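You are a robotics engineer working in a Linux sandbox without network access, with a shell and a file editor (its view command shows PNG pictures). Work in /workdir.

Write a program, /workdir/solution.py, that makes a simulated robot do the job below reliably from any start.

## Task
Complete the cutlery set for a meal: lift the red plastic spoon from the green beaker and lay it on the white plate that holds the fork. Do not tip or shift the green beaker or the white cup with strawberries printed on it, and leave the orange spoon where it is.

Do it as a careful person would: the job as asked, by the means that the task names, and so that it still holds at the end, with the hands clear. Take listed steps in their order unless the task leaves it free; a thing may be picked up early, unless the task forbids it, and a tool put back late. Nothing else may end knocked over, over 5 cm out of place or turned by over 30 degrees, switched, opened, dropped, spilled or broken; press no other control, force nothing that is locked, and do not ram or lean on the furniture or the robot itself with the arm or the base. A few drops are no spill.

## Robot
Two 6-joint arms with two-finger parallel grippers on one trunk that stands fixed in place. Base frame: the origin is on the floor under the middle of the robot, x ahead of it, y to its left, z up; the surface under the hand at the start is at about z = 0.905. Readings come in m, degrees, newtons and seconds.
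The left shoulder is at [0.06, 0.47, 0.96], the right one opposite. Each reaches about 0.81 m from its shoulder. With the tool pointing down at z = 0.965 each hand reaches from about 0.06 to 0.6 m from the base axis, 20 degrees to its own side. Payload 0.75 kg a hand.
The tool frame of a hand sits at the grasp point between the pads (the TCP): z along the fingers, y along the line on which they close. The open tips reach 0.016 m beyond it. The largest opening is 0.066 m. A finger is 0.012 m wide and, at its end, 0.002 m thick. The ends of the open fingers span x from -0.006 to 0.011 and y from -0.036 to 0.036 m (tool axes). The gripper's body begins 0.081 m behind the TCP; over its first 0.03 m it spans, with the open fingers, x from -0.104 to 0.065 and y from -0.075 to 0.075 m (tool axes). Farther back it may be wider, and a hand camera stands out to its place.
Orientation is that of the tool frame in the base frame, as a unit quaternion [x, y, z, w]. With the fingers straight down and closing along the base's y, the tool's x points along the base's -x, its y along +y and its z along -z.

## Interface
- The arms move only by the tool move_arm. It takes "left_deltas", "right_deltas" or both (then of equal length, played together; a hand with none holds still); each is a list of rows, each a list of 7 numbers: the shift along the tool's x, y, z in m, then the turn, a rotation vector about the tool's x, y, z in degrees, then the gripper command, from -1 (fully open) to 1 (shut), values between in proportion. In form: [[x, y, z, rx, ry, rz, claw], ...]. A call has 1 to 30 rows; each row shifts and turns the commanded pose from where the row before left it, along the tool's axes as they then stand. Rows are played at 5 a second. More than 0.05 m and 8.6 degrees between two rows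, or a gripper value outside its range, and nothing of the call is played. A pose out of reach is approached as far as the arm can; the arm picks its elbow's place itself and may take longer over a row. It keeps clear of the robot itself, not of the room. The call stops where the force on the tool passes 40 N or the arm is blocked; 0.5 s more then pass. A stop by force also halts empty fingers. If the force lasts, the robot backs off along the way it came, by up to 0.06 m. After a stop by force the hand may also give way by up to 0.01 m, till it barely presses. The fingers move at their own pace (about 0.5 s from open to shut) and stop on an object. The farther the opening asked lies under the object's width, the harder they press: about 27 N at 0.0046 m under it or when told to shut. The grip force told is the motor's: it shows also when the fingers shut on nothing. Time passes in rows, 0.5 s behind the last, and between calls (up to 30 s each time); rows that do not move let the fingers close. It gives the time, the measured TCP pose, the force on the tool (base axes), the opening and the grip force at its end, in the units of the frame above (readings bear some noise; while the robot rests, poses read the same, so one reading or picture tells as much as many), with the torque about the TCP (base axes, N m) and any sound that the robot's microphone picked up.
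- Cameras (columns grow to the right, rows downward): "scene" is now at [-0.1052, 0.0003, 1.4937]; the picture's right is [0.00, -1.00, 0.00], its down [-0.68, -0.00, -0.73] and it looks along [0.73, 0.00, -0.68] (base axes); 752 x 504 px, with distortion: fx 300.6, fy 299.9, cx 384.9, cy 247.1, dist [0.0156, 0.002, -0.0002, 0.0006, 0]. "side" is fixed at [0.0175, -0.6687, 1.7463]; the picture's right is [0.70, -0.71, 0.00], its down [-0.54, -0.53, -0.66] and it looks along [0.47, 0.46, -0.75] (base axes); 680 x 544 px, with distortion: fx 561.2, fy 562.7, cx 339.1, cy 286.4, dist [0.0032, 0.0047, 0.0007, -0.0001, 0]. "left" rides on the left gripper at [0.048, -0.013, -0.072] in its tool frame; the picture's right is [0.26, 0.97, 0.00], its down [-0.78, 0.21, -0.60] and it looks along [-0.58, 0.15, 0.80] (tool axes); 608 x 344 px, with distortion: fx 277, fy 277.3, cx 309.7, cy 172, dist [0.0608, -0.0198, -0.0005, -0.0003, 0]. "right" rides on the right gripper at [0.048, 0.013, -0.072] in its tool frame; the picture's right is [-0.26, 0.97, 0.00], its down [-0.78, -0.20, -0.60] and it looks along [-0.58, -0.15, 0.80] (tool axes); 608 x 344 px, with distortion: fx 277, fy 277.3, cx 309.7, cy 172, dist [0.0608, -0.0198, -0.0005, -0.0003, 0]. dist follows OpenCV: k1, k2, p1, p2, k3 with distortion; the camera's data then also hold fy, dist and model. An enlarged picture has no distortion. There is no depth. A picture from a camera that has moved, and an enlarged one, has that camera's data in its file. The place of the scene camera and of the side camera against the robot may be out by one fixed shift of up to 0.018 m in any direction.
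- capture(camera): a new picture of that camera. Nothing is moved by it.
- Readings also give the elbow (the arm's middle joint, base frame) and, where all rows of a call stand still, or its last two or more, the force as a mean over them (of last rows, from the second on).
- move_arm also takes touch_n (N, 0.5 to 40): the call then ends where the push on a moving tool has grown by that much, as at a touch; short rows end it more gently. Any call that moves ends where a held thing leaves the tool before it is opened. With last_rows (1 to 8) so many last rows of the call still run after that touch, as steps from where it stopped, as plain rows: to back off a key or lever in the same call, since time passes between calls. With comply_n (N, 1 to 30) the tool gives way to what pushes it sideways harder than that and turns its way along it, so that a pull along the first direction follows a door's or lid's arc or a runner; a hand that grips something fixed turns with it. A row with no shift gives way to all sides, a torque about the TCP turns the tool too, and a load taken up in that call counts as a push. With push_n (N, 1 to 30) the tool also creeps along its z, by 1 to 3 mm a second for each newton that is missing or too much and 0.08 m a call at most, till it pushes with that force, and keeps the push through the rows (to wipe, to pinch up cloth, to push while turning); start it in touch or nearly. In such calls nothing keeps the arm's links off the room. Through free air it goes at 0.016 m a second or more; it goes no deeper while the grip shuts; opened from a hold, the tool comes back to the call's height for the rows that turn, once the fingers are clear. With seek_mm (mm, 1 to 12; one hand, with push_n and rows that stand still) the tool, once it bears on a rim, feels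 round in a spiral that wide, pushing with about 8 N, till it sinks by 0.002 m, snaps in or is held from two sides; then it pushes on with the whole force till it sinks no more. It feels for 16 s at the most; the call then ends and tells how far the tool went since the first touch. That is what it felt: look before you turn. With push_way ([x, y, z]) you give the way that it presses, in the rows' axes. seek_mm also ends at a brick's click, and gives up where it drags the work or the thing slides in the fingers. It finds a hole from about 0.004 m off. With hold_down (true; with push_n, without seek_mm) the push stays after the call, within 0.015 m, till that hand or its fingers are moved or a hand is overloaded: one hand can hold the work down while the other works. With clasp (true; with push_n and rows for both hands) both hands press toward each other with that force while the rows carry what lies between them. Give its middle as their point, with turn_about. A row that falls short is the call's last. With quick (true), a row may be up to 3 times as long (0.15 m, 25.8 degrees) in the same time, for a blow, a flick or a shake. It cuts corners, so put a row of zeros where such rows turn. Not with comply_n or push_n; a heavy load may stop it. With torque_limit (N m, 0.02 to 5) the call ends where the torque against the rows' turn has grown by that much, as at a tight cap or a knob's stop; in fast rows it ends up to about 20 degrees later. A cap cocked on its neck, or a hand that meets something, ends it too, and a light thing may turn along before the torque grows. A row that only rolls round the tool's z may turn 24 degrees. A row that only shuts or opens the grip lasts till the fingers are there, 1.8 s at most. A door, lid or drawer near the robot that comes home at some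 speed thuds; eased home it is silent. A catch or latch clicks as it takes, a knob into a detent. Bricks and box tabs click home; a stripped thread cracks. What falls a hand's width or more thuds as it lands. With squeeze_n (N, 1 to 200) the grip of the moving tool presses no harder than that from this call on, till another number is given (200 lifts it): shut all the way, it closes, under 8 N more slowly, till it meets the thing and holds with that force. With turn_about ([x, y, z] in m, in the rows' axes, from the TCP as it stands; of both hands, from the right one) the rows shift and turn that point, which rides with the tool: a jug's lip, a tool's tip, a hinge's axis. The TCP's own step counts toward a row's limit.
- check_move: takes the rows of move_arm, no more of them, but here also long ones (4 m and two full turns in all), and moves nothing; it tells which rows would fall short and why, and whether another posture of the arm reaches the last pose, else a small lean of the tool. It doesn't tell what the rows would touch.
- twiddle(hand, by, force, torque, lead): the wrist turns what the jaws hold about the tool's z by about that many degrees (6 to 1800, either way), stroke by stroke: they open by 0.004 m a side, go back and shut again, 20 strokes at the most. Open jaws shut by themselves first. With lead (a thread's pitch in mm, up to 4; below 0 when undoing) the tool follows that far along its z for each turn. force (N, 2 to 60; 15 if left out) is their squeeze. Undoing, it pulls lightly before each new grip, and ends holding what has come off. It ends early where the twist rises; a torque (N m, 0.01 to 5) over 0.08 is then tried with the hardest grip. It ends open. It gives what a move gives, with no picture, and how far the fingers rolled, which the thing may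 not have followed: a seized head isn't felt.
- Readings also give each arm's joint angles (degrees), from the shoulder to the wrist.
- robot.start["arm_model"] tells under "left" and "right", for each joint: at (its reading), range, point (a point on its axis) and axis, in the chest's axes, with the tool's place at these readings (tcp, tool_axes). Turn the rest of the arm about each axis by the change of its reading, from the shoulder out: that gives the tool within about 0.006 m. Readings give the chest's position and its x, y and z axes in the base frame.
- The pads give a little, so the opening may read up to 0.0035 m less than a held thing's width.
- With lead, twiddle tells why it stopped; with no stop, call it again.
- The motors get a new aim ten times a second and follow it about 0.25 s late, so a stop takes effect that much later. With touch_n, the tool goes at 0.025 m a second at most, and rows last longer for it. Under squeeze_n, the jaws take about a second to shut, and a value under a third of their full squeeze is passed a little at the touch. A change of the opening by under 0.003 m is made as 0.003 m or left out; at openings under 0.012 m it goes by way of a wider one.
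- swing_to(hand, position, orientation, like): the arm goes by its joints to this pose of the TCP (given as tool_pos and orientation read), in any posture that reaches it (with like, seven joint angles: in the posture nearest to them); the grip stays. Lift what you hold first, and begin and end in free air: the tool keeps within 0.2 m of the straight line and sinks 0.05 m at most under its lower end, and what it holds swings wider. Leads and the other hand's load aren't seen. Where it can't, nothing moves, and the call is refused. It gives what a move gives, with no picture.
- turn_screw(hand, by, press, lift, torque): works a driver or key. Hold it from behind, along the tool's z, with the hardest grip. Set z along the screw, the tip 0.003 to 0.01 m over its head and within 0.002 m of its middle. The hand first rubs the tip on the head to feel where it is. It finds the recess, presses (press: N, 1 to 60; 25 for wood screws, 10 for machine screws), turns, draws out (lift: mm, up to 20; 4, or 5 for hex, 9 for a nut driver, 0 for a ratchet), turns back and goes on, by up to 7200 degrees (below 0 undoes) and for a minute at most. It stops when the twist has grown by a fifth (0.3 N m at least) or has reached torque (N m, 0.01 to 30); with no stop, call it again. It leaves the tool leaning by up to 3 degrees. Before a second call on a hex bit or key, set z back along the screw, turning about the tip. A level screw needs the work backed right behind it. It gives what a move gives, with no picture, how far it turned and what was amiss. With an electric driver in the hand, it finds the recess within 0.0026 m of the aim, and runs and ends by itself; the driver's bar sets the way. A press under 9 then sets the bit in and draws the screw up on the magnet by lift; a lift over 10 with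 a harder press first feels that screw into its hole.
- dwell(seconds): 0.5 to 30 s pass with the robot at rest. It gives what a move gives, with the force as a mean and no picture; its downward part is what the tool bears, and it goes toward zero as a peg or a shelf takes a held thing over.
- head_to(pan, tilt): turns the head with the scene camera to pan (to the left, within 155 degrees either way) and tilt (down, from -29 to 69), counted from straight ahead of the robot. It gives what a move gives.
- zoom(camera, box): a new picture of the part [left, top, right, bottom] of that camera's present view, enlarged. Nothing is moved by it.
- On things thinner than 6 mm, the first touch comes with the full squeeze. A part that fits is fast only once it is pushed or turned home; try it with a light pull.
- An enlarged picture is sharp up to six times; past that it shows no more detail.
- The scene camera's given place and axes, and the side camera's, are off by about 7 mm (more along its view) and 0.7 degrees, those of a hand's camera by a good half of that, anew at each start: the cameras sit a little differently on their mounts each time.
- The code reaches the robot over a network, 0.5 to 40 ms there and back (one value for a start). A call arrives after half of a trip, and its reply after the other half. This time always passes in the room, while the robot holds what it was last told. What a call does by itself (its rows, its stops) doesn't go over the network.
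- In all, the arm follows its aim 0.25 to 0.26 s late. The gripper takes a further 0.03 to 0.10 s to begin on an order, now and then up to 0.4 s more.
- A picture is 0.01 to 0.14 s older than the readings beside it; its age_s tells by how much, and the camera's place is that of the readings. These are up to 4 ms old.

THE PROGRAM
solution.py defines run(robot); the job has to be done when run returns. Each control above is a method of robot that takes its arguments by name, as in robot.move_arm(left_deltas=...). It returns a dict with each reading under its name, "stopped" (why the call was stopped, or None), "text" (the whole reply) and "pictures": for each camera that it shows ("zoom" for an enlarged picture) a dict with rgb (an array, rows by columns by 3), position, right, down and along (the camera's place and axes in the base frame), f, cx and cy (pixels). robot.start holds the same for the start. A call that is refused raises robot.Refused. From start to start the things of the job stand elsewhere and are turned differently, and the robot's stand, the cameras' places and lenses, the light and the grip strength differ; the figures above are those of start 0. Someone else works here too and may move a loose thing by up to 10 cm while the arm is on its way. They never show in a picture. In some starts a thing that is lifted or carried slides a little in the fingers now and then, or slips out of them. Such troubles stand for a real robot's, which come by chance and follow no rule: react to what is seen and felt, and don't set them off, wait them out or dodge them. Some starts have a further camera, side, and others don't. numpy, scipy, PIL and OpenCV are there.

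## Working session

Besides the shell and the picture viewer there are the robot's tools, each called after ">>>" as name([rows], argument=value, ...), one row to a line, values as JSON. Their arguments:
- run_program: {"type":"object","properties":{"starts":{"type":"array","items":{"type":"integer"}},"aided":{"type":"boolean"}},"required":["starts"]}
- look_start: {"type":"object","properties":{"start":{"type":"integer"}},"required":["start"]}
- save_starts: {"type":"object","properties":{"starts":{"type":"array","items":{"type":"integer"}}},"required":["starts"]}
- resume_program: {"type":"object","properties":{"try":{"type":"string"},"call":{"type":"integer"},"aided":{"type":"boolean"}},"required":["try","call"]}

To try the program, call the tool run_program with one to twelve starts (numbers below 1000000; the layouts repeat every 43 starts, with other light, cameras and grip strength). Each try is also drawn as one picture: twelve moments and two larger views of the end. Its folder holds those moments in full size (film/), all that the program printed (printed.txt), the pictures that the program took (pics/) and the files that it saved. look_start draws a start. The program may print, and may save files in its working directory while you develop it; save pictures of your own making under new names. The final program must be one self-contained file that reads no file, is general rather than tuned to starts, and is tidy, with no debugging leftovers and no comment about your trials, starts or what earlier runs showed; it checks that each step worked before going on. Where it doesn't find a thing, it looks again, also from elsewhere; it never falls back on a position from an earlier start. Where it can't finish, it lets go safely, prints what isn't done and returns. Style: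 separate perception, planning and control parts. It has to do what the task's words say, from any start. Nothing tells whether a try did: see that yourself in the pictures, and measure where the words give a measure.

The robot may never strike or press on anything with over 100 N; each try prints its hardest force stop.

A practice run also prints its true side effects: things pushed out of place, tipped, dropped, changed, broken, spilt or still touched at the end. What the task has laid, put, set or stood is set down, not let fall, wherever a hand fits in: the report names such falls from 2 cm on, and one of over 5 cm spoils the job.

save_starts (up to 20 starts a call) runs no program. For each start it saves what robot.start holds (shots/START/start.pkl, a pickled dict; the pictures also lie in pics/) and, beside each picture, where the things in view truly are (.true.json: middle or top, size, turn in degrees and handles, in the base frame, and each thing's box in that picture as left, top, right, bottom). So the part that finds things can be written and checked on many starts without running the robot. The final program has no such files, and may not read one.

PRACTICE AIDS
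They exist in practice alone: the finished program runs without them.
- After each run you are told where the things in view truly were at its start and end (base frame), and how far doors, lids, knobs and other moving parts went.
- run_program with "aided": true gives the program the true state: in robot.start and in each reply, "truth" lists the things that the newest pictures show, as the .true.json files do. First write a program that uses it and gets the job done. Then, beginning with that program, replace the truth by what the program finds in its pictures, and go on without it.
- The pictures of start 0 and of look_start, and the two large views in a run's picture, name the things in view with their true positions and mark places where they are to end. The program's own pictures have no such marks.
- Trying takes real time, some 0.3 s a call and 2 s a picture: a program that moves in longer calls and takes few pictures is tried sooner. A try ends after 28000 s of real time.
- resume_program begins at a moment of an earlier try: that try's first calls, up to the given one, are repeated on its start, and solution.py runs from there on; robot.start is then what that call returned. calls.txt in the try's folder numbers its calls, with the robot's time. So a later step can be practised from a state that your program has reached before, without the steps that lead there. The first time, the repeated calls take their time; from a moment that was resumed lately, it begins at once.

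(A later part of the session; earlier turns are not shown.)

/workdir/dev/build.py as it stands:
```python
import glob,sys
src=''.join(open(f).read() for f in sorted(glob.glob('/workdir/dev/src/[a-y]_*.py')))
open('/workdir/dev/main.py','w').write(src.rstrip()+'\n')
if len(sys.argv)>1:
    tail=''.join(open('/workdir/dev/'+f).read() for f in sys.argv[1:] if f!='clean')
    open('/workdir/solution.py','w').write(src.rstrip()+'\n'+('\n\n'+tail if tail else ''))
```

```bash
cd /workdir && cat dev/src/d_ctl.py
```

```text
# ======================================================================================
# Control
# ======================================================================================

class Arm:
    """Drives one soft arm by joint targets and keeps track of what it holds."""
    # How far the aim has to lead a joint whose angle is to grow, or to shrink.
    LEAD_GROWING = np.array([0.05, -0.5, 0.0, 0.0, 0.1, 0.0]) * DEG
    LEAD_SHRINKING = np.array([-0.05, -2.2, -0.6, 0.0, -0.1, 0.0]) * DEG

    def __init__(self, robot, side):
        self.robot, self.side, self.kin = robot, side, Kinematics(side)
        self.note(robot.start)
        self.aim, self.opening_aim = self.joints, FULL_OPENING
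        self.grip = None  # the held spoon's pose in the tool frame
        self.rest = self.kin.solve(shift(0.27, self.kin.shoulder[1], 1.14) @ turn('y', np.pi))
        self.mount = CameraMount()
        self.mount.learn(View(robot.start['pictures'][side]), self.reading, self.opening)

    def note(self, reply):
        self.joints = np.delete(reply[f'{self.side}_joint angles'], 2) * self.kin.mirror * DEG
        self.opening = reply[f'{self.side}_opening']
        self.reading = shift(*reply[f'{self.side}_tool_pos'])
        self.reading[:3, :3] = Rotation.from_quat(reply[f'{self.side}_orientation']).as_matrix()

    @property
    def tool(self):
        return self.kin.correction @ self.reading

    @property
    def load(self):
        return None if self.grip is None else carry(self.grip, SPOON_AXIS)

    def solve(self, tool):
        q = self.kin.solve(tool)
        if not np.isfinite(q).all():
            raise Setback(f'the {self.side} hand cannot reach there')
        return q

    # ---- Moving ---------------------------------------------------------------------

    def swing(self, q):
        """Sets the robot's own aim outright, so that it agrees with the one kept here."""
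        tool = inverse(self.kin.correction) @ self.kin.tool(q)
        self.note(self.robot.swing_to(hand=self.side, position=tool[:3, 3].tolist(),
                                      orientation=Rotation.from_matrix(tool[:3, :3]).as_quat().tolist(),
                                      like=np.insert(q * self.kin.mirror / DEG, 2, 0).tolist()))
        self.aim = q

    def play(self, twists):
        claw = 1 - 2 * self.opening_aim / FULL_OPENING
        rows = [[*map(float, t[:3]), *map(float, t[3:] / DEG), claw] for t in twists]
        reply = self.robot.move_arm(**{f'{self.side}_deltas': rows})
        self.note(reply)
        return reply['stopped']

    def steps_along(self, path):
        tools = self.kin.tool(np.array(path))
        return np.array([twist_of(step) for step in inverse(tools[:-1]) @ tools[1:]])

    def follow(self, aims, stride):
        """Leads the aim through these postures; tells whether it got through unstopped."""
        path = [self.aim]
        for q in aims:
            steps = 8 * self.steps_along(np.linspace(path[-1], q, 9))
            count = max(np.linalg.norm(steps[:, :3], axis=1).max() / stride,
                        np.linalg.norm(steps[:, 3:], axis=1).max() / (8 * DEG))
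            path += list(np.linspace(path[-1], q, int(count) + 2)[1:])
        for k in range(0, len(path) - 1, 30):
            stopped = self.play(self.steps_along(path[k:k + 31]))
            self.aim = path[k:k + 31][-1]
            if stopped:
                print(f'The {self.side} arm was stopped: {stopped}')
                self.recover()
                return False
        return True

    def recover(self):
        self.aim = self.joints
        try:
            self.swing(self.joints + (self.LEAD_GROWING + self.LEAD_SHRINKING) / 2)
        except self.robot.Refused:
            pass
        if self.grip is not None:
            self.check_grip()

    def move(self, waypoints, stride=0.03):
        """Takes the joints through the waypoints, each time taking up their slack first."""
        aims, here, lead = [], self.joints, self.aim - self.joints
        for q in waypoints:
            lead = np.where(q > here + 0.06 * DEG, np.maximum(lead, self.LEAD_GROWING),
                            np.where(q < here - 0.06 * DEG, np.minimum(lead, self.LEAD_SHRINKING), lead))
            if np.abs(q - here).max() > 0.06 * DEG:
                aims += [here + lead, q + lead]
            here = q
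        return self.follow(aims, stride)

    def settle(self, q, within, stride=0.012):
        """Goes a short way to the posture and corrects what the joints fall short."""
        for _ in range(5):
            miss = twist_of(inverse(self.kin.tool(q)) @ self.kin.tool(self.joints))
            if np.linalg.norm(miss[:3]) < within and np.linalg.norm(miss[3:]) < 1.2 * DEG:
                return
            self.move([q], stride)

    def travel(self, goal, gap_of):
        for _ in range(5):
            if self.move(plan_route(self.kin, self.joints, goal, gap_of)):
                return
        raise Setback(f'the {self.side} arm does not get through')

    def rise(self, height):
        goal = self.kin.raised(self.joints, height)
        for _ in range(4):
            if self.move([goal], 0.015):
                return

    def touch_down(self, expected):
        """Lowers the hand by the shoulder till it stops following; tells whether it did."""
        def lag():
            return self.tool[2, 3] - self.kin.tool(self.aim)[2, 3]

        lowest = self.tool[2, 3] - expected - 0.025
        self.move([self.kin.raised(self.joints, -0.004)], 0.006)
        free_lag = lag()
        for _ in range(30):
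            self.follow([self.kin.raised(self.aim, -0.004)], 0.006)
            if lag() - free_lag > 0.005:
                self.follow([self.kin.raised(self.aim, lag() - free_lag + 0.004)], 0.012)
                return True
            if self.tool[2, 3] < lowest:
                break
        return False

    # ---- The gripper and its camera -------------------------------------------------

    def open_to(self, opening):
        self.opening_aim = opening
        self.play(np.zeros((3, 6)))

    def shut(self):
        """Closes the fingers slowly, so that a light thing is not flicked away."""
        for self.opening_aim in (0.02, 0.0):
            self.play(np.zeros((3, 6)))

    def view(self):
        view = View(self.robot.capture(camera=self.side)['pictures'][self.side])
        if self.opening_aim >= GRASP_OPENING:
            self.mount.learn(view, self.reading, self.opening)
        return self.mount.set_right(view).moved(self.kin.correction)

    def covers(self):
        return [carry(self.tool, piece) for piece in finger_pieces(self.opening)]

    def locate_by(self, things, doubt, least_match, covers=()):
        """Corrects the hand's pose, which may be off by doubt, by its view of the things."""
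        sigma = spread(doubt, 280 * doubt, 280 * doubt, doubt)
        fit = search_outlines(self.view(), things, self.tool, sigma, 6000 * doubt + 9,
                              self.covers() + list(covers))
        jump = np.linalg.norm(carry(fit.correction, [things[0].place])[0] - things[0].place)
        if fit.match < least_match or jump > 4 * doubt:
            return None
        self.kin.correction = fit.correction @ self.kin.correction
        return fit

    def check_grip(self, guesses=None):
        """Looks how the spoon sits in the fingers; a Setback if it is not there."""
        view, guesses = self.view(), guesses or [self.grip]
        loose = np.r_[0.006, 1e-4, 1e-4, 10 * DEG, 1e-3, 1e-3]
        fit = max((search_outlines(view, [SPOON.at(self.tool @ guess, loose)], self.tool @ shift(*PINCH),
                                   np.r_[0.004, 0.001, 0.004, np.array([2, 12, 2]) * DEG], 40, self.covers())
                   for guess in guesses), key=lambda fit: round(fit.match, 1))
        if fit.match > 0.55:
            self.grip = inverse(fit.correction @ self.tool) @ fit.things[0].pose
        elif self.opening > 0.0012:
            self.grip = guesses[0]
        else:
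            self.grip = None
            raise Setback(f'the {self.side} hand does not hold the spoon')


class Job:
    """The steps of the task, each checked, and begun anew where it did not work."""

    def __init__(self, robot):
        self.robot = robot
        self.arms = {side: Arm(robot, side) for side in ('left', 'right')}
        self.scene = None
        self.laid = False
        self.setbacks = 0
        self.tried = []  # tool poses at which the spoon could not be picked

    @property
    def holder(self):
        return next((arm for arm in self.arms.values() if arm.grip is not None), None)

    def other(self, arm):
        return self.arms['left' if arm.side == 'right' else 'right']

    def room_for(self, arm):
        other = self.other(arm)
        further = np.vstack([carry(other.tool, points_of(hand_boxes(other.side, 0.012))),
                             other.kin.forearm(other.joints)]
                            + ([] if other.grip is None else [carry(other.tool, other.load)]))
        return lambda q: free_gap(self.scene, arm.kin, q, arm.load, (other.side, other.tool, further))

    def travel(self, arm, q):
        arm.kin.correction = np.eye(4)
        arm.travel(q, self.room_for(arm))

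    def park(self, arm):
        if np.abs(arm.joints - arm.rest).max() > 5 * DEG:
            self.travel(arm, arm.rest)
        if arm.opening_aim < FULL_OPENING:
            arm.open_to(FULL_OPENING)

    # ---- Looking --------------------------------------------------------------------

    def picture_of(self, camera, area):
        """An enlarged view of an area of the counter."""
        whole = View(self.robot.capture(camera=camera)['pictures'][camera])
        corners = whole.project(np.stack(combos(*np.transpose(area), (COUNTER_Z, COUNTER_Z + 0.1)), -1))
        box = np.clip([corners.min(0), corners.max(0)], 0, whole.size).astype(int)
        return View(self.robot.zoom(camera=camera, box=box.ravel().tolist())['pictures']['zoom'])

    def viewpoints(self):
        """Views of the counter: the usual one first, then from elsewhere."""
        self.robot.head_to(pan=0, tilt=42)
        yield self.picture_of('scene', [[0.4, -0.46], [0.82, 0.42]])
        yield self.picture_of('scene', WORK_AREA)
        if 'side' in self.robot.start['pictures']:
            yield self.picture_of('side', WORK_AREA)
        for arm in self.arms.values():
            above = shift(0.46, -0.12 * arm.kin.sign, 1.24) @ turn('z', 0.3 * arm.kin.sign) @ turn('y', 172 * DEG)
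            self.travel(arm, arm.solve(above))
            view = arm.view()
            self.park(arm)
            yield view

    def survey(self):
        for arm in self.arms.values():
            self.park(arm)
        scene = Scene()
        for view in self.viewpoints():
            scene.complete_from(view)
            if not scene.missing():
                self.scene = scene
                return
        raise Setback(f'not found: {", ".join(scene.missing())}')

    # ---- Taking the spoon -----------------------------------------------------------

    def sight(self, arm, things, doubt, least_match, covers):
        """Sets the hand's pose right against the spoon, which is the first of the things."""
        fit = arm.locate_by(things, doubt, least_match, covers)
        if fit is None:
            raise Setback(f'the {arm.side} hand does not see the spoon where it should be')
        things[0] = fit.things[0].at(fit.things[0].pose, things[0].sigma / 2)

    def look_for(self, arm, grasp, things, covers=()):
        self.travel(arm, plan_look(arm.kin, things, grasp, self.room_for(arm), self.setbacks))
        self.sight(arm, things, 0.015, 0.6, covers)

    def close_on(self, arm, grasp, things, covers=(), on_floor=False):
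        """Brings the open fingers round the spoon, by sight, and shuts them."""
        def aim(back):
            return arm.solve(things[0].pose @ grasp.tool(back))

        arm.opening_aim = GRASP_OPENING
        arm.move([aim(0.05)], 0.02)
        arm.settle(aim(0.035), 0.004)
        way_out = arm.joints
        try:
            self.sight(arm, things, 0.006, 0.45, covers)
            arm.settle(aim(0.016), 0.002)
            self.sight(arm, things, 0.003, 0.35, covers)
            if not on_floor:
                arm.settle(aim(0), 0.0012, 0.006)
                self.sight(arm, things, 0.002, 0.3, covers)
                arm.settle(aim(0), 0.002, 0.006)
            elif not arm.touch_down(0.006):
                raise Setback('no surface was felt beside the spoon')
        except Setback:
            arm.move([way_out], 0.012)
            raise
        arm.shut()

    def pick(self):
        scene = self.scene
        kin, grasp = plan_pick(scene, [arm.kin for arm in self.arms.values()], self.tried)
        arm, by_beaker = self.arms[kin.side], scene.support in ('rim', 'beaker')
        loose = spread(0.003, 2, *((1, 0.001) if scene.support in ('rim', 'counter') else (4, 0.002)))
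        things = [scene.spoon.at(scene.spoon.pose, loose)] + [scene.beaker] * by_beaker
        self.tried.append(scene.spoon.pose @ grasp.tool())
        self.look_for(arm, grasp, things)
        scene.spoon = things[0]
        grasp = plan_pick(scene, [kin], near=self.tried[-1])[1]
        self.laid = False
        try:
            self.close_on(arm, grasp, things, on_floor=not by_beaker)
        finally:
            arm.rise(0.12 if scene.support == 'beaker' else 0.08)
        arm.check_grip([inverse(way.tool()) for way in (grasp.squared(), grasp)])
        self.tried = []

    def hand_over(self, giver, posture, grasp):
        taker = self.other(giver)
        self.travel(giver, posture)
        giver.settle(posture, 0.005)
        giver.check_grip()
        things = [SPOON.at(giver.tool @ giver.grip)]
        self.look_for(taker, grasp, things, giver.covers())
        self.close_on(taker, grasp, things, giver.covers())
        try:
            taker.check_grip([inverse(grasp.tool())])
        except Setback:
            self.withdraw(taker, inverse(grasp.tool()))
            raise
        self.withdraw(giver, giver.grip)
        self.park(giver)
        taker.check_grip([inverse(grasp.squared().tool()), taker.grip])

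    @staticmethod
    def withdraw(arm, grip):
        """Opens a hand and backs it off the spoon, which the other hand holds."""
        away = np.array([0, 0, -1.0]) + grip[:3, 0] * grip[2, 0] / 2
        arm.grip = None
        arm.open_to(max(0.034, arm.opening + 0.016))
        arm.move([arm.solve(arm.tool @ shift(*(k * away))) for k in (0.03, 0.07)], 0.015)

    # ---- Laying it down -------------------------------------------------------------

    def follow_plate(self):
        """Looks whether the plate has been moved, and takes its new place if so."""
        place = self.scene.plate.place
        found = find_plate(self.picture_of('scene', [place[:2] - 0.23, place[:2] + 0.23]))
        if found is None or np.linalg.norm(found[0].place - place) < 0.012:
            return False
        self.scene.plate, self.scene.fork_y = found
        return True

    def lay(self, arm, spots_of):
        def hover():
            cost, tool = plan_lay(self.scene, arm.kin, arm.grip, spots_of(self.scene))
            if not np.isfinite(cost):
                raise Setback('the spoon cannot be laid down as it is held')
            self.travel(arm, arm.kin.raised(arm.solve(tool), 0.1))
            return tool

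        tool, before = hover(), arm.load
        arm.check_grip()
        if self.follow_plate() or np.abs(arm.load - before).max() > 0.01:
            tool = hover()
        arm.locate_by([self.scene.plate], 0.015, 0.6, [carry(arm.tool @ arm.grip, p) for p in SPOON.pieces])
        arm.settle(arm.kin.raised(arm.solve(tool), 0.025), 0.005)
        if not arm.touch_down(0.025):
            arm.rise(0.1)
            raise Setback('no surface was felt under the spoon')
        arm.grip = None
        arm.open_to(arm.opening + 0.016)
        arm.rise(0.08)

    # ---- The whole ------------------------------------------------------------------

    def bring_to_plate(self, arm):
        """One step toward the plate: laying the spoon there, or getting it to the other hand."""
        other = self.other(arm)
        self.park(other)
        arm.kin.correction = np.eye(4)
        if plan_lay(self.scene, arm.kin, arm.grip, plate_spots(self.scene))[0] < 7:
            self.lay(arm, plate_spots)
            self.laid = True
        elif passing := plan_hand_over(self.scene, arm.kin, arm.grip, other.kin, self.setbacks):
            self.hand_over(arm, *passing)
        else:
            self.lay(arm, counter_spots)

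    def carry_out(self):
        for arm in self.arms.values():
            arm.swing(arm.rest)
        for _ in range(14):
            try:
                if self.holder:
                    self.bring_to_plate(self.holder)
                    continue
                self.survey()
                if self.laid and self.scene.support == 'plate':
                    print('The red spoon lies on the plate.')
                    return
                self.pick()
            except (Setback, self.robot.Refused) as why:
                print(f'Setback: {why}')
                self.setbacks += 1
                if self.setbacks > 5:
                    break
        print('Not done: the red spoon is not on the plate.')


def run(robot):
    Job(robot).carry_out()
```

```bash
cd /workdir && cat dev/dbg.py && cat dev/t1.py && cat dev/t4.py && cat dev/tile.py && cat dev/truth.py && cat dev/t2.py && nproc && free -g
```

```text
import pickle,traceback,time
np.set_printoptions(suppress=True,precision=1,linewidth=200)
LOG=[]; NOTE=open('notes.txt','w',buffering=1); STATE={'n':0,'k':0,'t':0}
def say(*a): print(f"[{STATE['n']} {STATE['t']:.0f}s]",*a,file=NOTE)
class Proxy:
    def __init__(s,r): s._r=r; s.start=r.start; s.Refused=r.Refused
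    def __getattr__(s,n):
        def f(**k):
            STATE['n']+=1
            try: r=getattr(s._r,n)(**k)
            except s._r.Refused as e: say('REFUSED',n,e); raise
            STATE['t']=r.get('time_s',STATE['t']); LOG.append((n,k,r))
            if r.get('stopped'): say('STOP',n,r['stopped'],r['text'][:300])
            for line in r.get('text','').split('\n'):
                if 'sound' in line or 'heard' in line: say('SOUND',line[:200])
            if 'truth' in r: STATE['truth']=r['truth']
            return r
        return f
_V=View.__init__
def _vi(s,p): _V(s,p); s.rgb=p['rgb']
View.__init__=_vi
_fit=search_outlines
def search_outlines(view,things,mount,ms,reach,covers=()):
    f=_fit(view,things,mount,ms,reach,covers)
    if reach>8:
        im=np.ascontiguousarray(view.rgb[...,::-1])
        for th,col in((things,(255,128,0)),([t.at(inverse(f.correction)@t.pose) for t in f.things],(0,255,255))):
            for p,n in outlines(view,th,covers):
                for u in view.project(p): cv2.circle(im,(int(round(u[0])),int(round(u[1]))),1,col,-1)
        STATE['k']+=1; cv2.imwrite(f"fit{STATE['k']:02d}.jpg",im)
        tw=twist_of(inverse(mount)@f.correction@mount)
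        say(f"  fit{STATE['k']:02d} r{reach:.0f} q",np.round(np.array(f.quality)*100),f.seen,'d',tw[:3]*1000,tw[3:]/DEG)
    return f
def gs(g): return f"x{g.x*1000:.0f} roll{g.roll/DEG:.0f} lean{g.lean/DEG:.0f} flip{g.flip>1:d} skew{g.skew/DEG:.0f}"
def wrap(cls,name,show):
    old=getattr(cls,name)
    def f(s,*a,**k):
        r=None
        try: r=old(s,*a,**k); return r
        except Setback as e: say('SETBACK in',name,e); raise
        finally:
            t=show(s,a,r)
            if t: say(name,t)
    setattr(cls,name,f)
def gripstr(s):
    if s.grip is None: return 'none'
    T=inverse(s.grip)@shift(*PINCH); y=T[:3,1]; z=T[:3,2]
    return f"pinch{T[:3,3]*1000} roll{np.degrees(np.arctan(-y[2]/y[1])):.0f} lean{np.degrees(np.arcsin(-z[0])):.0f} skew{np.degrees(np.arcsin(y[0])):.0f}"
wrap(Arm,'settle',lambda s,a,r:f"{s.side[0]} q{np.round(s.joints/DEG)} miss{(s.kin.tool(s.joints)[:3,3]-s.kin.tool(a[0])[:3,3])*1000} lag{(s.aim-s.joints)/DEG}")
wrap(Arm,'shut',lambda s,a,r:f"{s.side[0]} opening {s.opening*1000:.1f} force {LOG[-1][2].get(s.side+'_finger_force')}")
wrap(Arm,'check_grip',lambda s,a,r:f"{s.side[0]} opening {s.opening*1000:.1f} {gripstr(s)}")
wrap(Arm,'touch_down',lambda s,a,r:f"{s.side[0]} {r} read z {s.reading[2,3]:.4f} corrected {s.tool[:3,3]*1000}")
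wrap(Job,'survey',lambda s,a,r:s.scene and f"{s.scene.support} spoon{s.scene.spoon.place*1000} beaker{s.scene.beaker.place[:2]*1000} cup{s.scene.cup.place[:2]*1000} plate{s.scene.plate.place[:2]*1000}")
_take=Job.close_on
def take(s,arm,g,*a,**k): say('TAKE',arm.side,gs(g),'cam',arm.mount.shifts[arm.mount.score.argmax()]*1000); return _take(s,arm,g,*a,**k)
Job.close_on=take
wrap(Job,'lay',lambda s,a,r:'done')
def run(robot):
    try: Job(Proxy(robot)).carry_out()
    except Exception: traceback.print_exc(file=NOTE); print('CRASH')
    say('END'); pickle.dump((robot.start,LOG),open('log.pkl','wb'))
import sys,pickle,time; sys.path.insert(0,'dev')
from main import *; import truth
np.set_printoptions(suppress=True,precision=1,linewidth=200)
def ang(a): return (a+180)%360-180
def yaw(T): return np.degrees(np.arctan2(T[1,0],T[0,0]))
def draw(im,view,things,col=(0,255,255)):
    for p,n in outlines(view,things,()):
        for u in view.project(p): cv2.circle(im,(int(round(u[0])),int(round(u[1]))),1,col,-1)
if __name__=='__main__':
  for i in (1,2,5,8,14,19,20,21,24,31,38,41):
    D=pickle.load(open(f'runs/007_start{i}/log.pkl','rb')); T=truth.load(i)[1]; t=time.time()
    v=View(D['wide']['pictures']['zoom']); p,off=find_plate(v); b=find_beaker(v); c=find_cup(v); s,sup=find_spoon(v,b,p)
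    e=lambda th,n:(th.place[:2]-T[n]['centre'][:2])*1000
    print(i,'bk',e(b,'green beaker'),'sp',e(s,'red'),sup,round(ang(yaw(s.pose)-T['red']['yaw']+90),1),'cup',e(c,'strawberry print pot'),round(ang(yaw(c.pose)-T['strawberry print pot']['yaw']+90)),'pl',e(p,'dinner plate'),round(yaw(p.pose)),round(off,3),np.array([refine(v,x.at(x.pose,spread(.003,1))).quality[0] for x in (s,b,p)])*100,round(DBG[-1],2),round(time.time()-t,1))
import sys; sys.path.insert(0,'dev')
from t2 import *
np.set_printoptions(precision=0)
def tscene(i):
    T=truth.load(i)[1]; s,b,c,p=truthings(T); p=p.at(shift(*p.place)@turn('z',(T['fork']['yaw']-90)*DEG))
    return Scene(p,carry(inverse(p.pose),[T['fork']['centre']])[0,1],b,c,s,'rim')
K={s:Kinematics(s) for s in('left','right')}
def gs(g): return f"x{g.x*1000:4.0f} r{g.roll/DEG:4.0f} a{g.lean/DEG:4.0f} f{g.flip>1:d} s{g.skew/DEG:.0f}"
if __name__=='__main__':
  for i in map(int,sys.argv[1:]) if sys.argv[1:] else range(43):
    sc=tscene(i); t=time.time(); out=f'{i:2d} '
    try:
        k,g=plan_pick(sc,K.values()); T=sc.spoon.pose@g.tool(); q=k.solve(T); out+=f"{k.side[0]} {gs(g)} el{q[2]/DEG:3.0f} gap{hand_gap(sc,k.side,T,.04)*1000:3.0f}"
        for n in range(3):
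            grip=inverse(g.squared().tool())
            c,T=plan_lay(sc,k,grip,plate_spots(sc)); out+=f" lay{c:4.1f}"
            if c<7: out+=f" el{k.solve(T)[2]/DEG:.0f} yaw{yaw(T@grip):.0f} roll{np.degrees(np.arcsin((T@grip)[2,1])):.0f}"; break
            o=K['left' if k.side=='right' else 'right']; give,g=plan_hand_over(sc,k,grip,o,0); gap=box_distance(carry(grip@g.tool(),points_of(hand_boxes(o.side,.04))),hand_boxes(k.side,.012)); out+=f" >{o.side[0]} {gs(g)} gap{gap*1000:.0f}"; k=o
    except Setback as e: out+=' '+str(e)
    print(out,f'{time.time()-t:.0f}s',flush=True)
import sys,cv2,numpy as np
out=sys.argv[1]; nc=int(sys.argv[2]); sc=float(sys.argv[3]); ims=[]
for f in sys.argv[4:]:
    im=cv2.imread(f); im=cv2.resize(im,None,fx=sc,fy=sc,interpolation=cv2.INTER_AREA if sc<1 else cv2.INTER_CUBIC)
    cv2.putText(im,'/'.join(f.split('/')[-3:]).replace('/pics','')[-34:],(4,14),0,0.45,(0,255,255),1); ims.append(im)
H=max(i.shape[0] for i in ims);W=max(i.shape[1] for i in ims)
ims=[cv2.copyMakeBorder(i,0,H-i.shape[0],0,W-i.shape[1],0) for i in ims]
while len(ims)%nc: ims.append(ims[0]*0)
cv2.imwrite(out,np.vstack([np.hstack(ims[k:k+nc]) for k in range(0,len(ims),nc)]))
import pickle,json,glob,os,sys,numpy as np
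def load(i):
    s=pickle.load(open(f'/workdir/shots/{i}/start.pkl','rb'))
    T={}
    for f in glob.glob(f'/workdir/shots/{i}/pics/*.true.json'):
        for t in json.load(open(f))['things']:
            n=t['name']
            if n=='baby spoon': n='red' if t['tilt']<30 else 'orange'
            T[n]=t
    return s,T
def ids(): return sorted(int(os.path.basename(p)) for p in glob.glob('/workdir/shots/*'))
if __name__=='__main__':
  for i in ids():
    s,T=load(i)
    sp=np.array(T['red']['centre'][:2]);bk=np.array(T['green beaker']['centre'][:2]);pl=np.array(T['dinner plate']['centre'][:2]);pot=np.array(T['strawberry print pot']['centre'][:2])
    d=sp-bk; h=np.degrees(np.arctan2(d[1],d[0])); u=d/np.linalg.norm(d)
    g=bk+u*0.07
    L=np.array([.06,.47]);R=np.array([.06,-.47])
    print(f"{i:2d} side={'side' in s['pictures']:d} bk{bk} hdl{h:6.0f} off{np.linalg.norm(d):.3f} pl{pl} pot{pot} dpot{np.linalg.norm(pot-bk):.2f} | grasp L{np.linalg.norm(g-L):.2f} R{np.linalg.norm(g-R):.2f} | plate L{np.linalg.norm(pl-L):.2f} R{np.linalg.norm(pl-R):.2f}")
import sys; sys.path.insert(0,'dev')
from t1 import *
def truthings(T):
    f=lambda n,z=None,a=-90:shift(*T[n]['centre'][:2],z or T[n]['centre'][2])@turn('z',(T[n]['yaw']+a)*DEG)
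    return [SPOON.at(f('red')),BEAKER.at(f('green beaker',.905)),CUP.at(f('strawberry print pot',.905)),PLATE.at(f('dinner plate',.905))]
if __name__=='__main__':
  ims=[]
  for i in (0,7):
    L=pickle.load(open(f'runs/005_start{i}/log.pkl','rb')); T=truth.load(i)[1]; th=truthings(T)
    Z=[x[3]['pictures']['zoom'] for x in L if x[0]=='szoom']
    for z,sel in zip(Z,(th[:2],th[3:],th[2:3])):
        v=View(z); f=fit_outlines(v,sel,shift(*v.origin),spread(.012,.5,.5,.012),60); print(f.quality,twist_of(inverse(shift(*v.origin))@f.correction@shift(*v.origin))*1000)
        im=z['rgb'][...,::-1].copy(); draw(im,v,[t.at(inverse(f.correction)@t.pose) for t in f.things],(255,0,255)); ims.append(im)
  cv2.imwrite('dev/m1.png',np.vstack([np.hstack(ims[:3]),np.hstack(ims[3:])]))
2
               total        used        free      shared  buff/cache   available
Mem:               3           0           3           0           0           3
Swap:              0           0           0
```

View /workdir/start0/pics/000_scene.png

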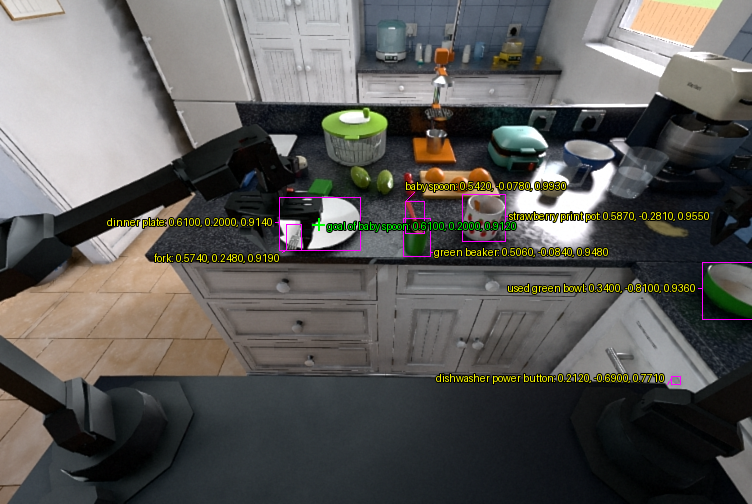

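```bash
cd /workdir && sed -i 's/,round(DBG\[-1\],2)//' dev/t1.py && python3 dev/build.py dbg.py && python3 dev/t1.py; python3 dev/truth.py
```

```text
1 bk [5.9 0.9] sp [7.6 1.8] rim 0.5 cup [14.6 -6. ] -10 pl [0.4 2.1] -2 0.04 [91.3 80.  96.2] 0.8
2 bk [-0.2 -3.4] sp [-0.5 -3.2] rim 0.4 cup [ 1.9 -1.7] 5 pl [-3.9 -3.5] 6 0.048 [99.2 82.5 96.2] 0.7
5 bk [12.9 -7.7] sp [11.2 -8.5] rim -0.2 cup [ 6.7 -7.3] -2 pl [14.9 -4.3] -2 0.04 [100.   95.   62.5] 0.7
8 bk [ 0.3 -0.1] sp [1.9 0.1] rim -0.1 cup [-2.2 -0.5] 8 pl [1.7 0. ] -2 0.04 [94.9 78.8 90. ] 0.9
14 bk [20.4  5.3] sp [20.2  5.4] rim 0.3 cup [18.   4.1] 0 pl [17.4  7.6] -2 0.044 [94.2 95.  51.2] 0.7
19 bk [-4.2  0.2] sp [-5.7  1.1] rim 0.1 cup [-4.9  2.3] 0 pl [-4.6 -0.4] -2 0.04 [70.1 93.8 96.2] 0.7
20 bk [25.9  9.6] sp [30.9  8.6] rim 0.8 cup [28.9  3.8] 8 pl [28.9 12.9] 2 0.044 [98.6 88.8 46.2] 0.8
21 bk [13.9 -3.2] sp [18.3 -3.3] rim -0.2 cup [11.6 -7.5] 5 pl [18.   1.6] -2 0.04 [99.  78.8 50. ] 0.7
24 bk [  4.1 -12.3] sp [  3.5 -13.8] rim 0.6 cup [ 1.3 -8.7] 2 pl [  5.4 -11.9] -2 0.04 [96.9 76.2 95. ] 0.7
31 bk [-5.8 13.8] sp [-6. 13.] rim 0.3 cup [-9.7 17.1] 4 pl [-4.2 14.2] -2 0.04 [100.   85.   91.2] 0.8
38 bk [ 2.  17.3] sp [ 3.1 19.5] rim 1.5 cup [ 7.  16.2] 2 pl [-3.3 17.2] 6 0.052 [75.7 85.  98.8] 0.6
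41 bk [-7.2  0.9] sp [-7.1  0.8] rim -0.8 cup [-8.3  2.2] 0 pl [-4.2  0.2] -2 0.04 [100.   95.   96.2] 0.7
 0 side=1 bk[ 0.506 -0.084] hdl     9 off0.036 pl[0.61 0.2 ] pot[ 0.587 -0.281] dpot0.21 | grasp L0.75 R0.65 | plate L0.61 R0.87
 1 side=1 bk[ 0.636 -0.076] hdl   -81 off0.036 pl[0.61 0.15] pot[ 0.613 -0.348] dpot0.27 | grasp L0.85 R0.67 | plate L0.64 R0.83
 2 side=1 bk[ 0.449 -0.008] hdl    88 off0.037 pl[0.56 0.2 ] pot[ 0.524 -0.157] dpot0.17 | grasp L0.57 R0.66 | plate L0.57 R0.84
 3 side=1 bk[0.455 0.004] hdl    22 off0.037 pl[0.56 0.2 ] pot[ 0.601 -0.309] dpot0.35 | grasp L0.64 R0.68 | plate L0.57 R0.84
 4 side=1 bk[ 0.569 -0.012] hdl  -151 off0.037 pl[0.56 0.2 ] pot[ 0.583 -0.172] dpot0.16 | grasp L0.68 R0.62 | plate L0.57 R0.84
 5 side=1 bk[ 0.578 -0.043] hdl    -3 off0.037 pl[0.56 0.15] pot[ 0.474 -0.217] dpot0.20 | grasp L0.78 R0.72 | plate L0.59 R0.80
 6 side=1 bk[0.618 0.018] hdl  -103 off0.037 pl[0.56 0.2 ] pot[ 0.562 -0.282] dpot0.31 | grasp L0.75 R0.69 | plate L0.57 R0.84
 7 side=1 bk[0.466 0.008] hdl  -172 off0.037 pl[0.56 0.2 ] pot[ 0.537 -0.244] dpot0.26 | grasp L0.58 R0.58 | plate L0.57 R0.84
 8 side=1 bk[0.613 0.01 ] hdl  -144 off0.037 pl[0.61 0.25] pot[ 0.549 -0.109] dpot0.14 | grasp L0.71 R0.66 | plate L0.59 R0.91
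 9 side=1 bk[ 0.538 -0.092] hdl  -149 off0.037 pl[0.61 0.15] pot[ 0.638 -0.254] dpot0.19 | grasp L0.73 R0.54 | plate L0.64 R0.83
10 side=1 bk[0.661 0.014] hdl   174 off0.037 pl[0.56 0.2 ] pot[ 0.484 -0.112] dpot0.22 | grasp L0.70 R0.72 | plate L0.57 R0.84
11 side=1 bk[ 0.662 -0.104] hdl    84 off0.037 pl[0.61 0.15] pot[ 0.648 -0.359] dpot0.26 | grasp L0.79 R0.75 | plate L0.64 R0.83
12 side=1 bk[ 0.614 -0.009] hdl  -145 off0.037 pl[0.61 0.2 ] pot[ 0.627 -0.149] dpot0.14 | grasp L0.72 R0.65 | plate L0.61 R0.87
13 side=1 bk[ 0.625 -0.057] hdl  -139 off0.037 pl[0.61 0.15] pot[ 0.654 -0.316] dpot0.26 | grasp L0.77 R0.63 | plate L0.64 R0.83
14 side=1 bk[ 0.519 -0.046] hdl   -35 off0.037 pl[0.56 0.15] pot[ 0.48  -0.212] dpot0.17 | grasp L0.76 R0.64 | plate L0.59 R0.80
15 side=1 bk[ 0.495 -0.034] hdl  -131 off0.037 pl[0.56 0.2 ] pot[ 0.523 -0.245] dpot0.21 | grasp L0.68 R0.55 | plate L0.57 R0.84
16 side=1 bk[ 0.601 -0.086] hdl   147 off0.037 pl[0.56 0.15] pot[ 0.603 -0.34 ] dpot0.25 | grasp L0.71 R0.64 | plate L0.59 R0.80
17 side=1 bk[ 0.511 -0.084] hdl  -125 off0.037 pl[0.56 0.15] pot[ 0.472 -0.305] dpot0.22 | grasp L0.74 R0.53 | plate L0.59 R0.80
18 side=1 bk[ 0.562 -0.055] hdl    38 off0.037 pl[0.56 0.2 ] pot[ 0.564 -0.282] dpot0.23 | grasp L0.74 R0.72 | plate L0.57 R0.84
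19 side=1 bk[ 0.619 -0.088] hdl   -16 off0.037 pl[0.61 0.15] pot[ 0.654 -0.22 ] dpot0.14 | grasp L0.85 R0.72 | plate L0.64 R0.83
20 side=1 bk[ 0.693 -0.148] hdl    27 off0.037 pl[0.61 0.05] pot[ 0.653 -0.36 ] dpot0.22 | grasp L0.91 R0.78 | plate L0.69 R0.76
21 side=1 bk[ 0.7   -0.099] hdl   -87 off0.037 pl[0.61 0.15] pot[ 0.573 -0.31 ] dpot0.25 | grasp L0.91 R0.71 | plate L0.64 R0.83
22 side=1 bk[0.523 0.018] hdl   -74 off0.036 pl[0.61 0.2 ] pot[ 0.596 -0.152] dpot0.19 | grasp L0.71 R0.64 | plate L0.61 R0.87
23 side=1 bk[ 0.624 -0.01 ] hdl   -92 off0.037 pl[0.56 0.2 ] pot[ 0.483 -0.194] dpot0.23 | grasp L0.79 R0.68 | plate L0.57 R0.84
24 side=1 bk[ 0.635 -0.095] hdl    57 off0.037 pl[0.56 0.15] pot[ 0.506 -0.343] dpot0.28 | grasp L0.79 R0.75 | plate L0.59 R0.80
25 side=1 bk[ 0.53  -0.098] hdl   -99 off0.037 pl[0.61 0.15] pot[ 0.654 -0.161] dpot0.14 | grasp L0.79 R0.55 | plate L0.64 R0.83
26 side=1 bk[0.566 0.011] hdl  -145 off0.037 pl[0.66 0.2 ] pot[ 0.732 -0.144] dpot0.23 | grasp L0.67 R0.63 | plate L0.66 R0.90
27 side=1 bk[ 0.572 -0.033] hdl    96 off0.037 pl[0.61 0.15] pot[ 0.6   -0.323] dpot0.29 | grasp L0.67 R0.71 | plate L0.64 R0.83
28 side=1 bk[ 0.469 -0.036] hdl   166 off0.037 pl[0.56 0.2 ] pot[ 0.482 -0.198] dpot0.16 | grasp L0.60 R0.57 | plate L0.57 R0.84
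29 side=1 bk[ 0.484 -0.07 ] hdl    40 off0.038 pl[0.56 0.2 ] pot[ 0.618 -0.135] dpot0.15 | grasp L0.69 R0.65 | plate L0.57 R0.84
30 side=1 bk[ 0.469 -0.046] hdl    63 off0.037 pl[0.56 0.2 ] pot[ 0.587 -0.315] dpot0.29 | grasp L0.63 R0.66 | plate L0.57 R0.84
31 side=1 bk[ 0.61  -0.062] hdl    17 off0.037 pl[0.56 0.15] pot[ 0.474 -0.332] dpot0.30 | grasp L0.80 R0.75 | plate L0.59 R0.80
32 side=1 bk[ 0.532 -0.177] hdl   172 off0.037 pl[0.56 0.2 ] pot[ 0.521 -0.309] dpot0.13 | grasp L0.75 R0.50 | plate L0.57 R0.84
33 side=1 bk[ 0.551 -0.063] hdl   -88 off0.037 pl[0.61 0.2 ] pot[ 0.664 -0.216] dpot0.19 | grasp L0.78 R0.60 | plate L0.61 R0.87
34 side=1 bk[ 0.638 -0.04 ] hdl   -41 off0.037 pl[0.56 0.15] pot[ 0.489 -0.333] dpot0.33 | grasp L0.84 R0.74 | plate L0.59 R0.80
35 side=1 bk[ 0.453 -0.096] hdl   112 off0.037 pl[0.56 0.15] pot[ 0.624 -0.343] dpot0.30 | grasp L0.62 R0.57 | plate L0.59 R0.80
36 side=1 bk[ 0.692 -0.171] hdl  -155 off0.038 pl[0.61 0.15] pot[ 0.569 -0.354] dpot0.22 | grasp L0.88 R0.63 | plate L0.64 R0.83
37 side=1 bk[ 0.525 -0.071] hdl   104 off0.037 pl[0.56 0.2 ] pot[ 0.593 -0.191] dpot0.14 | grasp L0.65 R0.65 | plate L0.57 R0.84
38 side=1 bk[ 0.63  -0.077] hdl   -22 off0.037 pl[0.61 0.15] pot[ 0.557 -0.296] dpot0.23 | grasp L0.86 R0.73 | plate L0.64 R0.83
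39 side=1 bk[ 0.468 -0.019] hdl   164 off0.037 pl[0.56 0.2 ] pot[ 0.608 -0.297] dpot0.31 | grasp L0.58 R0.58 | plate L0.57 R0.84
40 side=1 bk[ 0.548 -0.062] hdl    79 off0.037 pl[0.56 0.2 ] pot[ 0.564 -0.248] dpot0.19 | grasp L0.68 R0.69 | plate L0.57 R0.84
41 side=1 bk[ 0.562 -0.097] hdl   -47 off0.037 pl[0.61 0.2 ] pot[ 0.582 -0.266] dpot0.17 | grasp L0.83 R0.64 | plate L0.61 R0.87
42 side=1 bk[ 0.495 -0.068] hdl    -6 off0.037 pl[0.56 0.15] pot[ 0.526 -0.243] dpot0.18 | grasp L0.74 R0.64 | plate L0.59 R0.80
43 side=1 bk[ 0.506 -0.084] hdl     9 off0.036 pl[0.61 0.2 ] pot[ 0.587 -0.281] dpot0.21 | grasp L0.75 R0.65 | plate L0.61 R0.87
44 side=1 bk[ 0.636 -0.076] hdl   -81 off0.036 pl[0.61 0.15] pot[ 0.613 -0.348] dpot0.27 | grasp L0.85 R0.67 | plate L0.64 R0.83
45 side=1 bk[ 0.449 -0.008] hdl    88 off0.037 pl[0.56 0.2 ] pot[ 0.524 -0.157] dpot0.17 | grasp L0.57 R0.66 | plate L0.57 R0.84
46 side=1 bk[0.455 0.004] hdl    22 off0.037 pl[0.56 0.2 ] pot[ 0.601 -0.309] dpot0.35 | grasp L0.64 R0.68 | plate L0.57 R0.84
47 side=1 bk[ 0.569 -0.012] hdl  -151 off0.037 pl[0.56 0.2 ] pot[ 0.583 -0.172] dpot0.16 | grasp L0.68 R0.62 | plate L0.57 R0.84
48 side=1 bk[ 0.578 -0.043] hdl    -5 off0.037 pl[0.56 0.15] pot[ 0.474 -0.217] dpot0.20 | grasp L0.78 R0.72 | plate L0.59 R0.80
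49 side=1 bk[0.618 0.018] hdl  -103 off0.037 pl[0.56 0.2 ] pot[ 0.562 -0.282] dpot0.31 | grasp L0.75 R0.69 | plate L0.57 R0.84
50 side=1 bk[0.466 0.008] hdl  -172 off0.037 pl[0.56 0.2 ] pot[ 0.537 -0.244] dpot0.26 | grasp L0.58 R0.58 | plate L0.57 R0.84
51 side=1 bk[0.613 0.01 ] hdl  -144 off0.037 pl[0.61 0.25] pot[ 0.549 -0.109] dpot0.14 | grasp L0.71 R0.66 | plate L0.59 R0.91
52 side=1 bk[ 0.538 -0.092] hdl  -149 off0.037 pl[0.61 0.15] pot[ 0.638 -0.254] dpot0.19 | grasp L0.73 R0.54 | plate L0.64 R0.83
53 side=1 bk[0.661 0.014] hdl   175 off0.037 pl[0.56 0.2 ] pot[ 0.484 -0.112] dpot0.22 | grasp L0.70 R0.72 | plate L0.57 R0.84
54 side=1 bk[ 0.662 -0.104] hdl    84 off0.037 pl[0.61 0.15] pot[ 0.648 -0.359] dpot0.26 | grasp L0.79 R0.75 | plate L0.64 R0.83
55 side=1 bk[ 0.614 -0.009] hdl  -145 off0.037 pl[0.61 0.2 ] pot[ 0.627 -0.149] dpot0.14 | grasp L0.72 R0.65 | plate L0.61 R0.87
56 side=1 bk[ 0.625 -0.057] hdl  -139 off0.037 pl[0.61 0.15] pot[ 0.654 -0.316] dpot0.26 | grasp L0.77 R0.63 | plate L0.64 R0.83
57 side=1 bk[ 0.519 -0.046] hdl   -35 off0.037 pl[0.56 0.15] pot[ 0.48  -0.212] dpot0.17 | grasp L0.76 R0.64 | plate L0.59 R0.80
58 side=1 bk[ 0.495 -0.034] hdl  -131 off0.037 pl[0.56 0.2 ] pot[ 0.523 -0.245] dpot0.21 | grasp L0.68 R0.55 | plate L0.57 R0.84
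59 side=1 bk[ 0.601 -0.086] hdl   146 off0.037 pl[0.56 0.15] pot[ 0.603 -0.34 ] dpot0.25 | grasp L0.71 R0.64 | plate L0.59 R0.80
```

>>> run_program(starts=[19,20,22,5,8])

```text
start 19: the program ran to its end; ended at 88 s after 65 calls; force stops 0; side effects: none; picture: runs/010_start19/film.png
truly, at the start (base frame, m): baby spoon middle [0.655, -0.098, 0.993], turned 75.0 degrees; dinner plate middle [0.61, 0.15, 0.914], turned 90.0 degrees; green beaker middle [0.619, -0.088, 0.948], turned 75.0 degrees; strawberry print pot middle [0.654, -0.22, 0.955], turned -138.0 degrees; fork middle [0.574, 0.198, 0.919], turned 89.0 degrees; baby spoon middle [0.635, -0.199, 0.977], turned -138.0 degrees
truly, at the end (base frame, m): baby spoon middle [0.606, 0.113, 0.914], turned -96.0 degrees; dinner plate middle [0.608, 0.148, 0.914], turned 91.0 degrees; green beaker middle [0.619, -0.088, 0.948], turned 75.0 degrees; strawberry print pot middle [0.654, -0.22, 0.955], turned -138.0 degrees
truly, parts that move: inner bench cabinet drawer slides from 0 (shut) to 380 (open) mm: 0 at the start, 0 to 0 on the way, 0 at the end; top end bench drawer slides from 0 (shut) to 380 (open) mm: 0 at the start, 0 to 0 on the way, 0 at the end; thermometer power button slides from 0 (shut) to 3 (open) mm: -0 at the start, -0 to -0 on the way, -0 at the end; dial turns from 0 (shut) to 355 (open) degrees: 0 at the start, 0 to 0 on the way, 0 at the end
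The red spoon lies on the plate.

start 20: the program ran to its end; ended at 14 s after 20 calls; force stops 0; side effects: none; picture: runs/010_start20/film.png
truly, at the start (base frame, m): baby spoon middle [0.726, -0.131, 0.993], turned 116.0 degrees; dinner plate middle [0.61, 0.05, 0.914], turned 90.0 degrees; green beaker middle [0.693, -0.148, 0.948], turned 116.0 degrees; strawberry print pot middle [0.653, -0.36, 0.955], turned -55.0 degrees; fork middle [0.574, 0.098, 0.919], turned 89.0 degrees
truly, at the end (base frame, m): baby spoon middle [0.726, -0.131, 0.993], turned 116.0 degrees; dinner plate middle [0.61, 0.05, 0.914], turned 90.0 degrees; green beaker middle [0.693, -0.148, 0.948], turned 116.0 degrees; strawberry print pot middle [0.653, -0.36, 0.955], turned -55.0 degrees; baby spoon middle [0.63, -0.376, 0.977], turned -55.0 degrees
Setback: no hand can reach the red spoon safely
Setback: no hand can reach the red spoon safely
Setback: no hand can reach the red spoon safely
Setback: no hand can reach the red spoon safely
Setback: no hand can reach the red spoon safely
Setback: no hand can reach the red spoon safely
Not done: the red spoon is not on the plate.

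start 22: the program ran to its end; ended at 122 s after 93 calls; force stops 0; side effects: none; picture: runs/010_start22/film.png
truly, at the start (base frame, m): baby spoon middle [0.533, -0.017, 0.993], turned 16.0 degrees; dinner plate middle [0.61, 0.2, 0.914], turned 90.0 degrees; green beaker middle [0.523, 0.018, 0.948], turned 16.0 degrees; strawberry print pot middle [0.596, -0.152, 0.955], turned 120.0 degrees; used green bowl middle [0.34, -0.81, 0.936], turned 130.0 degrees; fork middle [0.574, 0.248, 0.919], turned 89.0 degrees; dishwasher power button middle [0.212, -0.69, 0.771], slid to -0.0 (shut 0.0, open 0.002); used side plate middle [0.09, -0.85, 0.914], turned 130.0 degrees
truly, at the end (base frame, m): baby spoon middle [0.608, 0.167, 0.914], turned 90.0 degrees; dinner plate middle [0.61, 0.201, 0.914], turned 90.0 degrees; green beaker middle [0.523, 0.018, 0.948], turned 16.0 degrees; strawberry print pot middle [0.596, -0.152, 0.955], turned 120.0 degrees; used green bowl middle [0.34, -0.81, 0.936], turned 130.0 degrees; fork middle [0.574, 0.248, 0.919], turned 89.0 degrees; dishwasher power button middle [0.212, -0.69, 0.771], slid to -0.0 (shut 0.0, open 0.002); dishwasher program dial middle [0.152, -0.681, 0.777], turned to 0.0 degrees (shut 0.0, open 240.0)
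truly, parts that move: dishwasher power button slides from 0 (shut) to 2 (open) mm: -0 at the start, -0 to -0 on the way, -0 at the end; dishwasher program dial turns from 0 (shut) to 240 (open) degrees: 0 at the start, 0 to 0 on the way, 0 at the end; thermometer power button slides from 0 (shut) to 3 (open) mm: -0 at the start, -0 to -0 on the way, -0 at the end; top end bench drawer slides from 0 (shut) to 380 (open) mm: 0 at the start, 0 to 0 on the way, 0 at the end; dial turns from 0 (shut) to 355 (open) degrees: 0 at the start, 0 to 0 on the way, 0 at the end
The red spoon lies on the plate.

start 5: the program ran to its end; ended at 82 s after 62 calls; force stops 0; side effects: none; picture: runs/010_start5/film.png
truly, at the start (base frame, m): baby spoon middle [0.615, -0.045, 0.993], turned 86.0 degrees; dinner plate middle [0.56, 0.15, 0.914], turned 90.0 degrees; green beaker middle [0.578, -0.043, 0.948], turned 86.0 degrees; strawberry print pot middle [0.474, -0.217, 0.955], turned -42.0 degrees; baby spoon middle [0.455, -0.238, 0.977], turned -42.0 degrees; fork middle [0.524, 0.198, 0.919], turned 89.0 degrees
truly, at the end (base frame, m): baby spoon middle [0.58, 0.101, 0.917], turned 92.0 degrees; dinner plate middle [0.56, 0.15, 0.914], turned 90.0 degrees; green beaker middle [0.578, -0.043, 0.948], turned 86.0 degrees; strawberry print pot middle [0.474, -0.217, 0.955], turned -42.0 degrees; baby spoon middle [0.455, -0.238, 0.977], turned -42.0 degrees; fork middle [0.524, 0.198, 0.919], turned 89.0 degrees; used green bowl middle [0.29, -0.86, 0.936], turned 130.0 degrees
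truly, parts that move: salad spinner crank turns from 0 (shut) to 360 (open) degrees: 0 at the start, 0 to 0 on the way, 0 at the end; thermometer power button slides from 0 (shut) to 3 (open) mm: -0 at the start, -0 to -0 on the way, -0 at the end; dial turns from 0 (shut) to 355 (open) degrees: 0 at the start, 0 to 0 on the way, 0 at the end; top end bench drawer slides from 0 (shut) to 380 (open) mm: 0 at the start, 0 to 0 on the way, 0 at the end
The red spoon lies on the plate.

start 8: the program ran to its end; ended at 53 s after 42 calls; force stops 0; side effects: none; picture: runs/010_start8/film.png
truly, at the start (base frame, m): baby spoon middle [0.583, -0.012, 0.993], turned -53.0 degrees; dinner plate middle [0.61, 0.25, 0.914], turned 90.0 degrees; green beaker middle [0.613, 0.01, 0.948], turned -53.0 degrees; strawberry print pot middle [0.549, -0.109, 0.955], turned 175.0 degrees; baby spoon middle [0.551, -0.081, 0.977], turned 175.0 degrees; fork middle [0.574, 0.298, 0.919], turned 89.0 degrees
truly, at the end (base frame, m): baby spoon middle [0.626, 0.199, 0.917], turned -66.0 degrees; dinner plate middle [0.61, 0.25, 0.914], turned 90.0 degrees; green beaker middle [0.613, 0.01, 0.948], turned -53.0 degrees; strawberry print pot middle [0.549, -0.109, 0.955], turned 175.0 degrees; used green bowl middle [0.34, -0.76, 0.936], turned 130.0 degrees; dishwasher power button middle [0.212, -0.64, 0.771], slid to -0.0 (shut 0.0, open 0.002); fork middle [0.574, 0.298, 0.919], turned 89.0 degrees
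truly, parts that move: dishwasher power button slides from 0 (shut) to 2 (open) mm: -0 at the start, -0 to -0 on the way, -0 at the end; thermometer power button slides from 0 (shut) to 3 (open) mm: -0 at the start, -0 to -0 on the way, -0 at the end; top end bench drawer slides from 0 (shut) to 380 (open) mm: 0 at the start, 0 to 0 on the way, 0 at the end; dial turns from 0 (shut) to 355 (open) degrees: 0 at the start, 0 to 0 on the way, 0 at the end
The red spoon lies on the plate.
```

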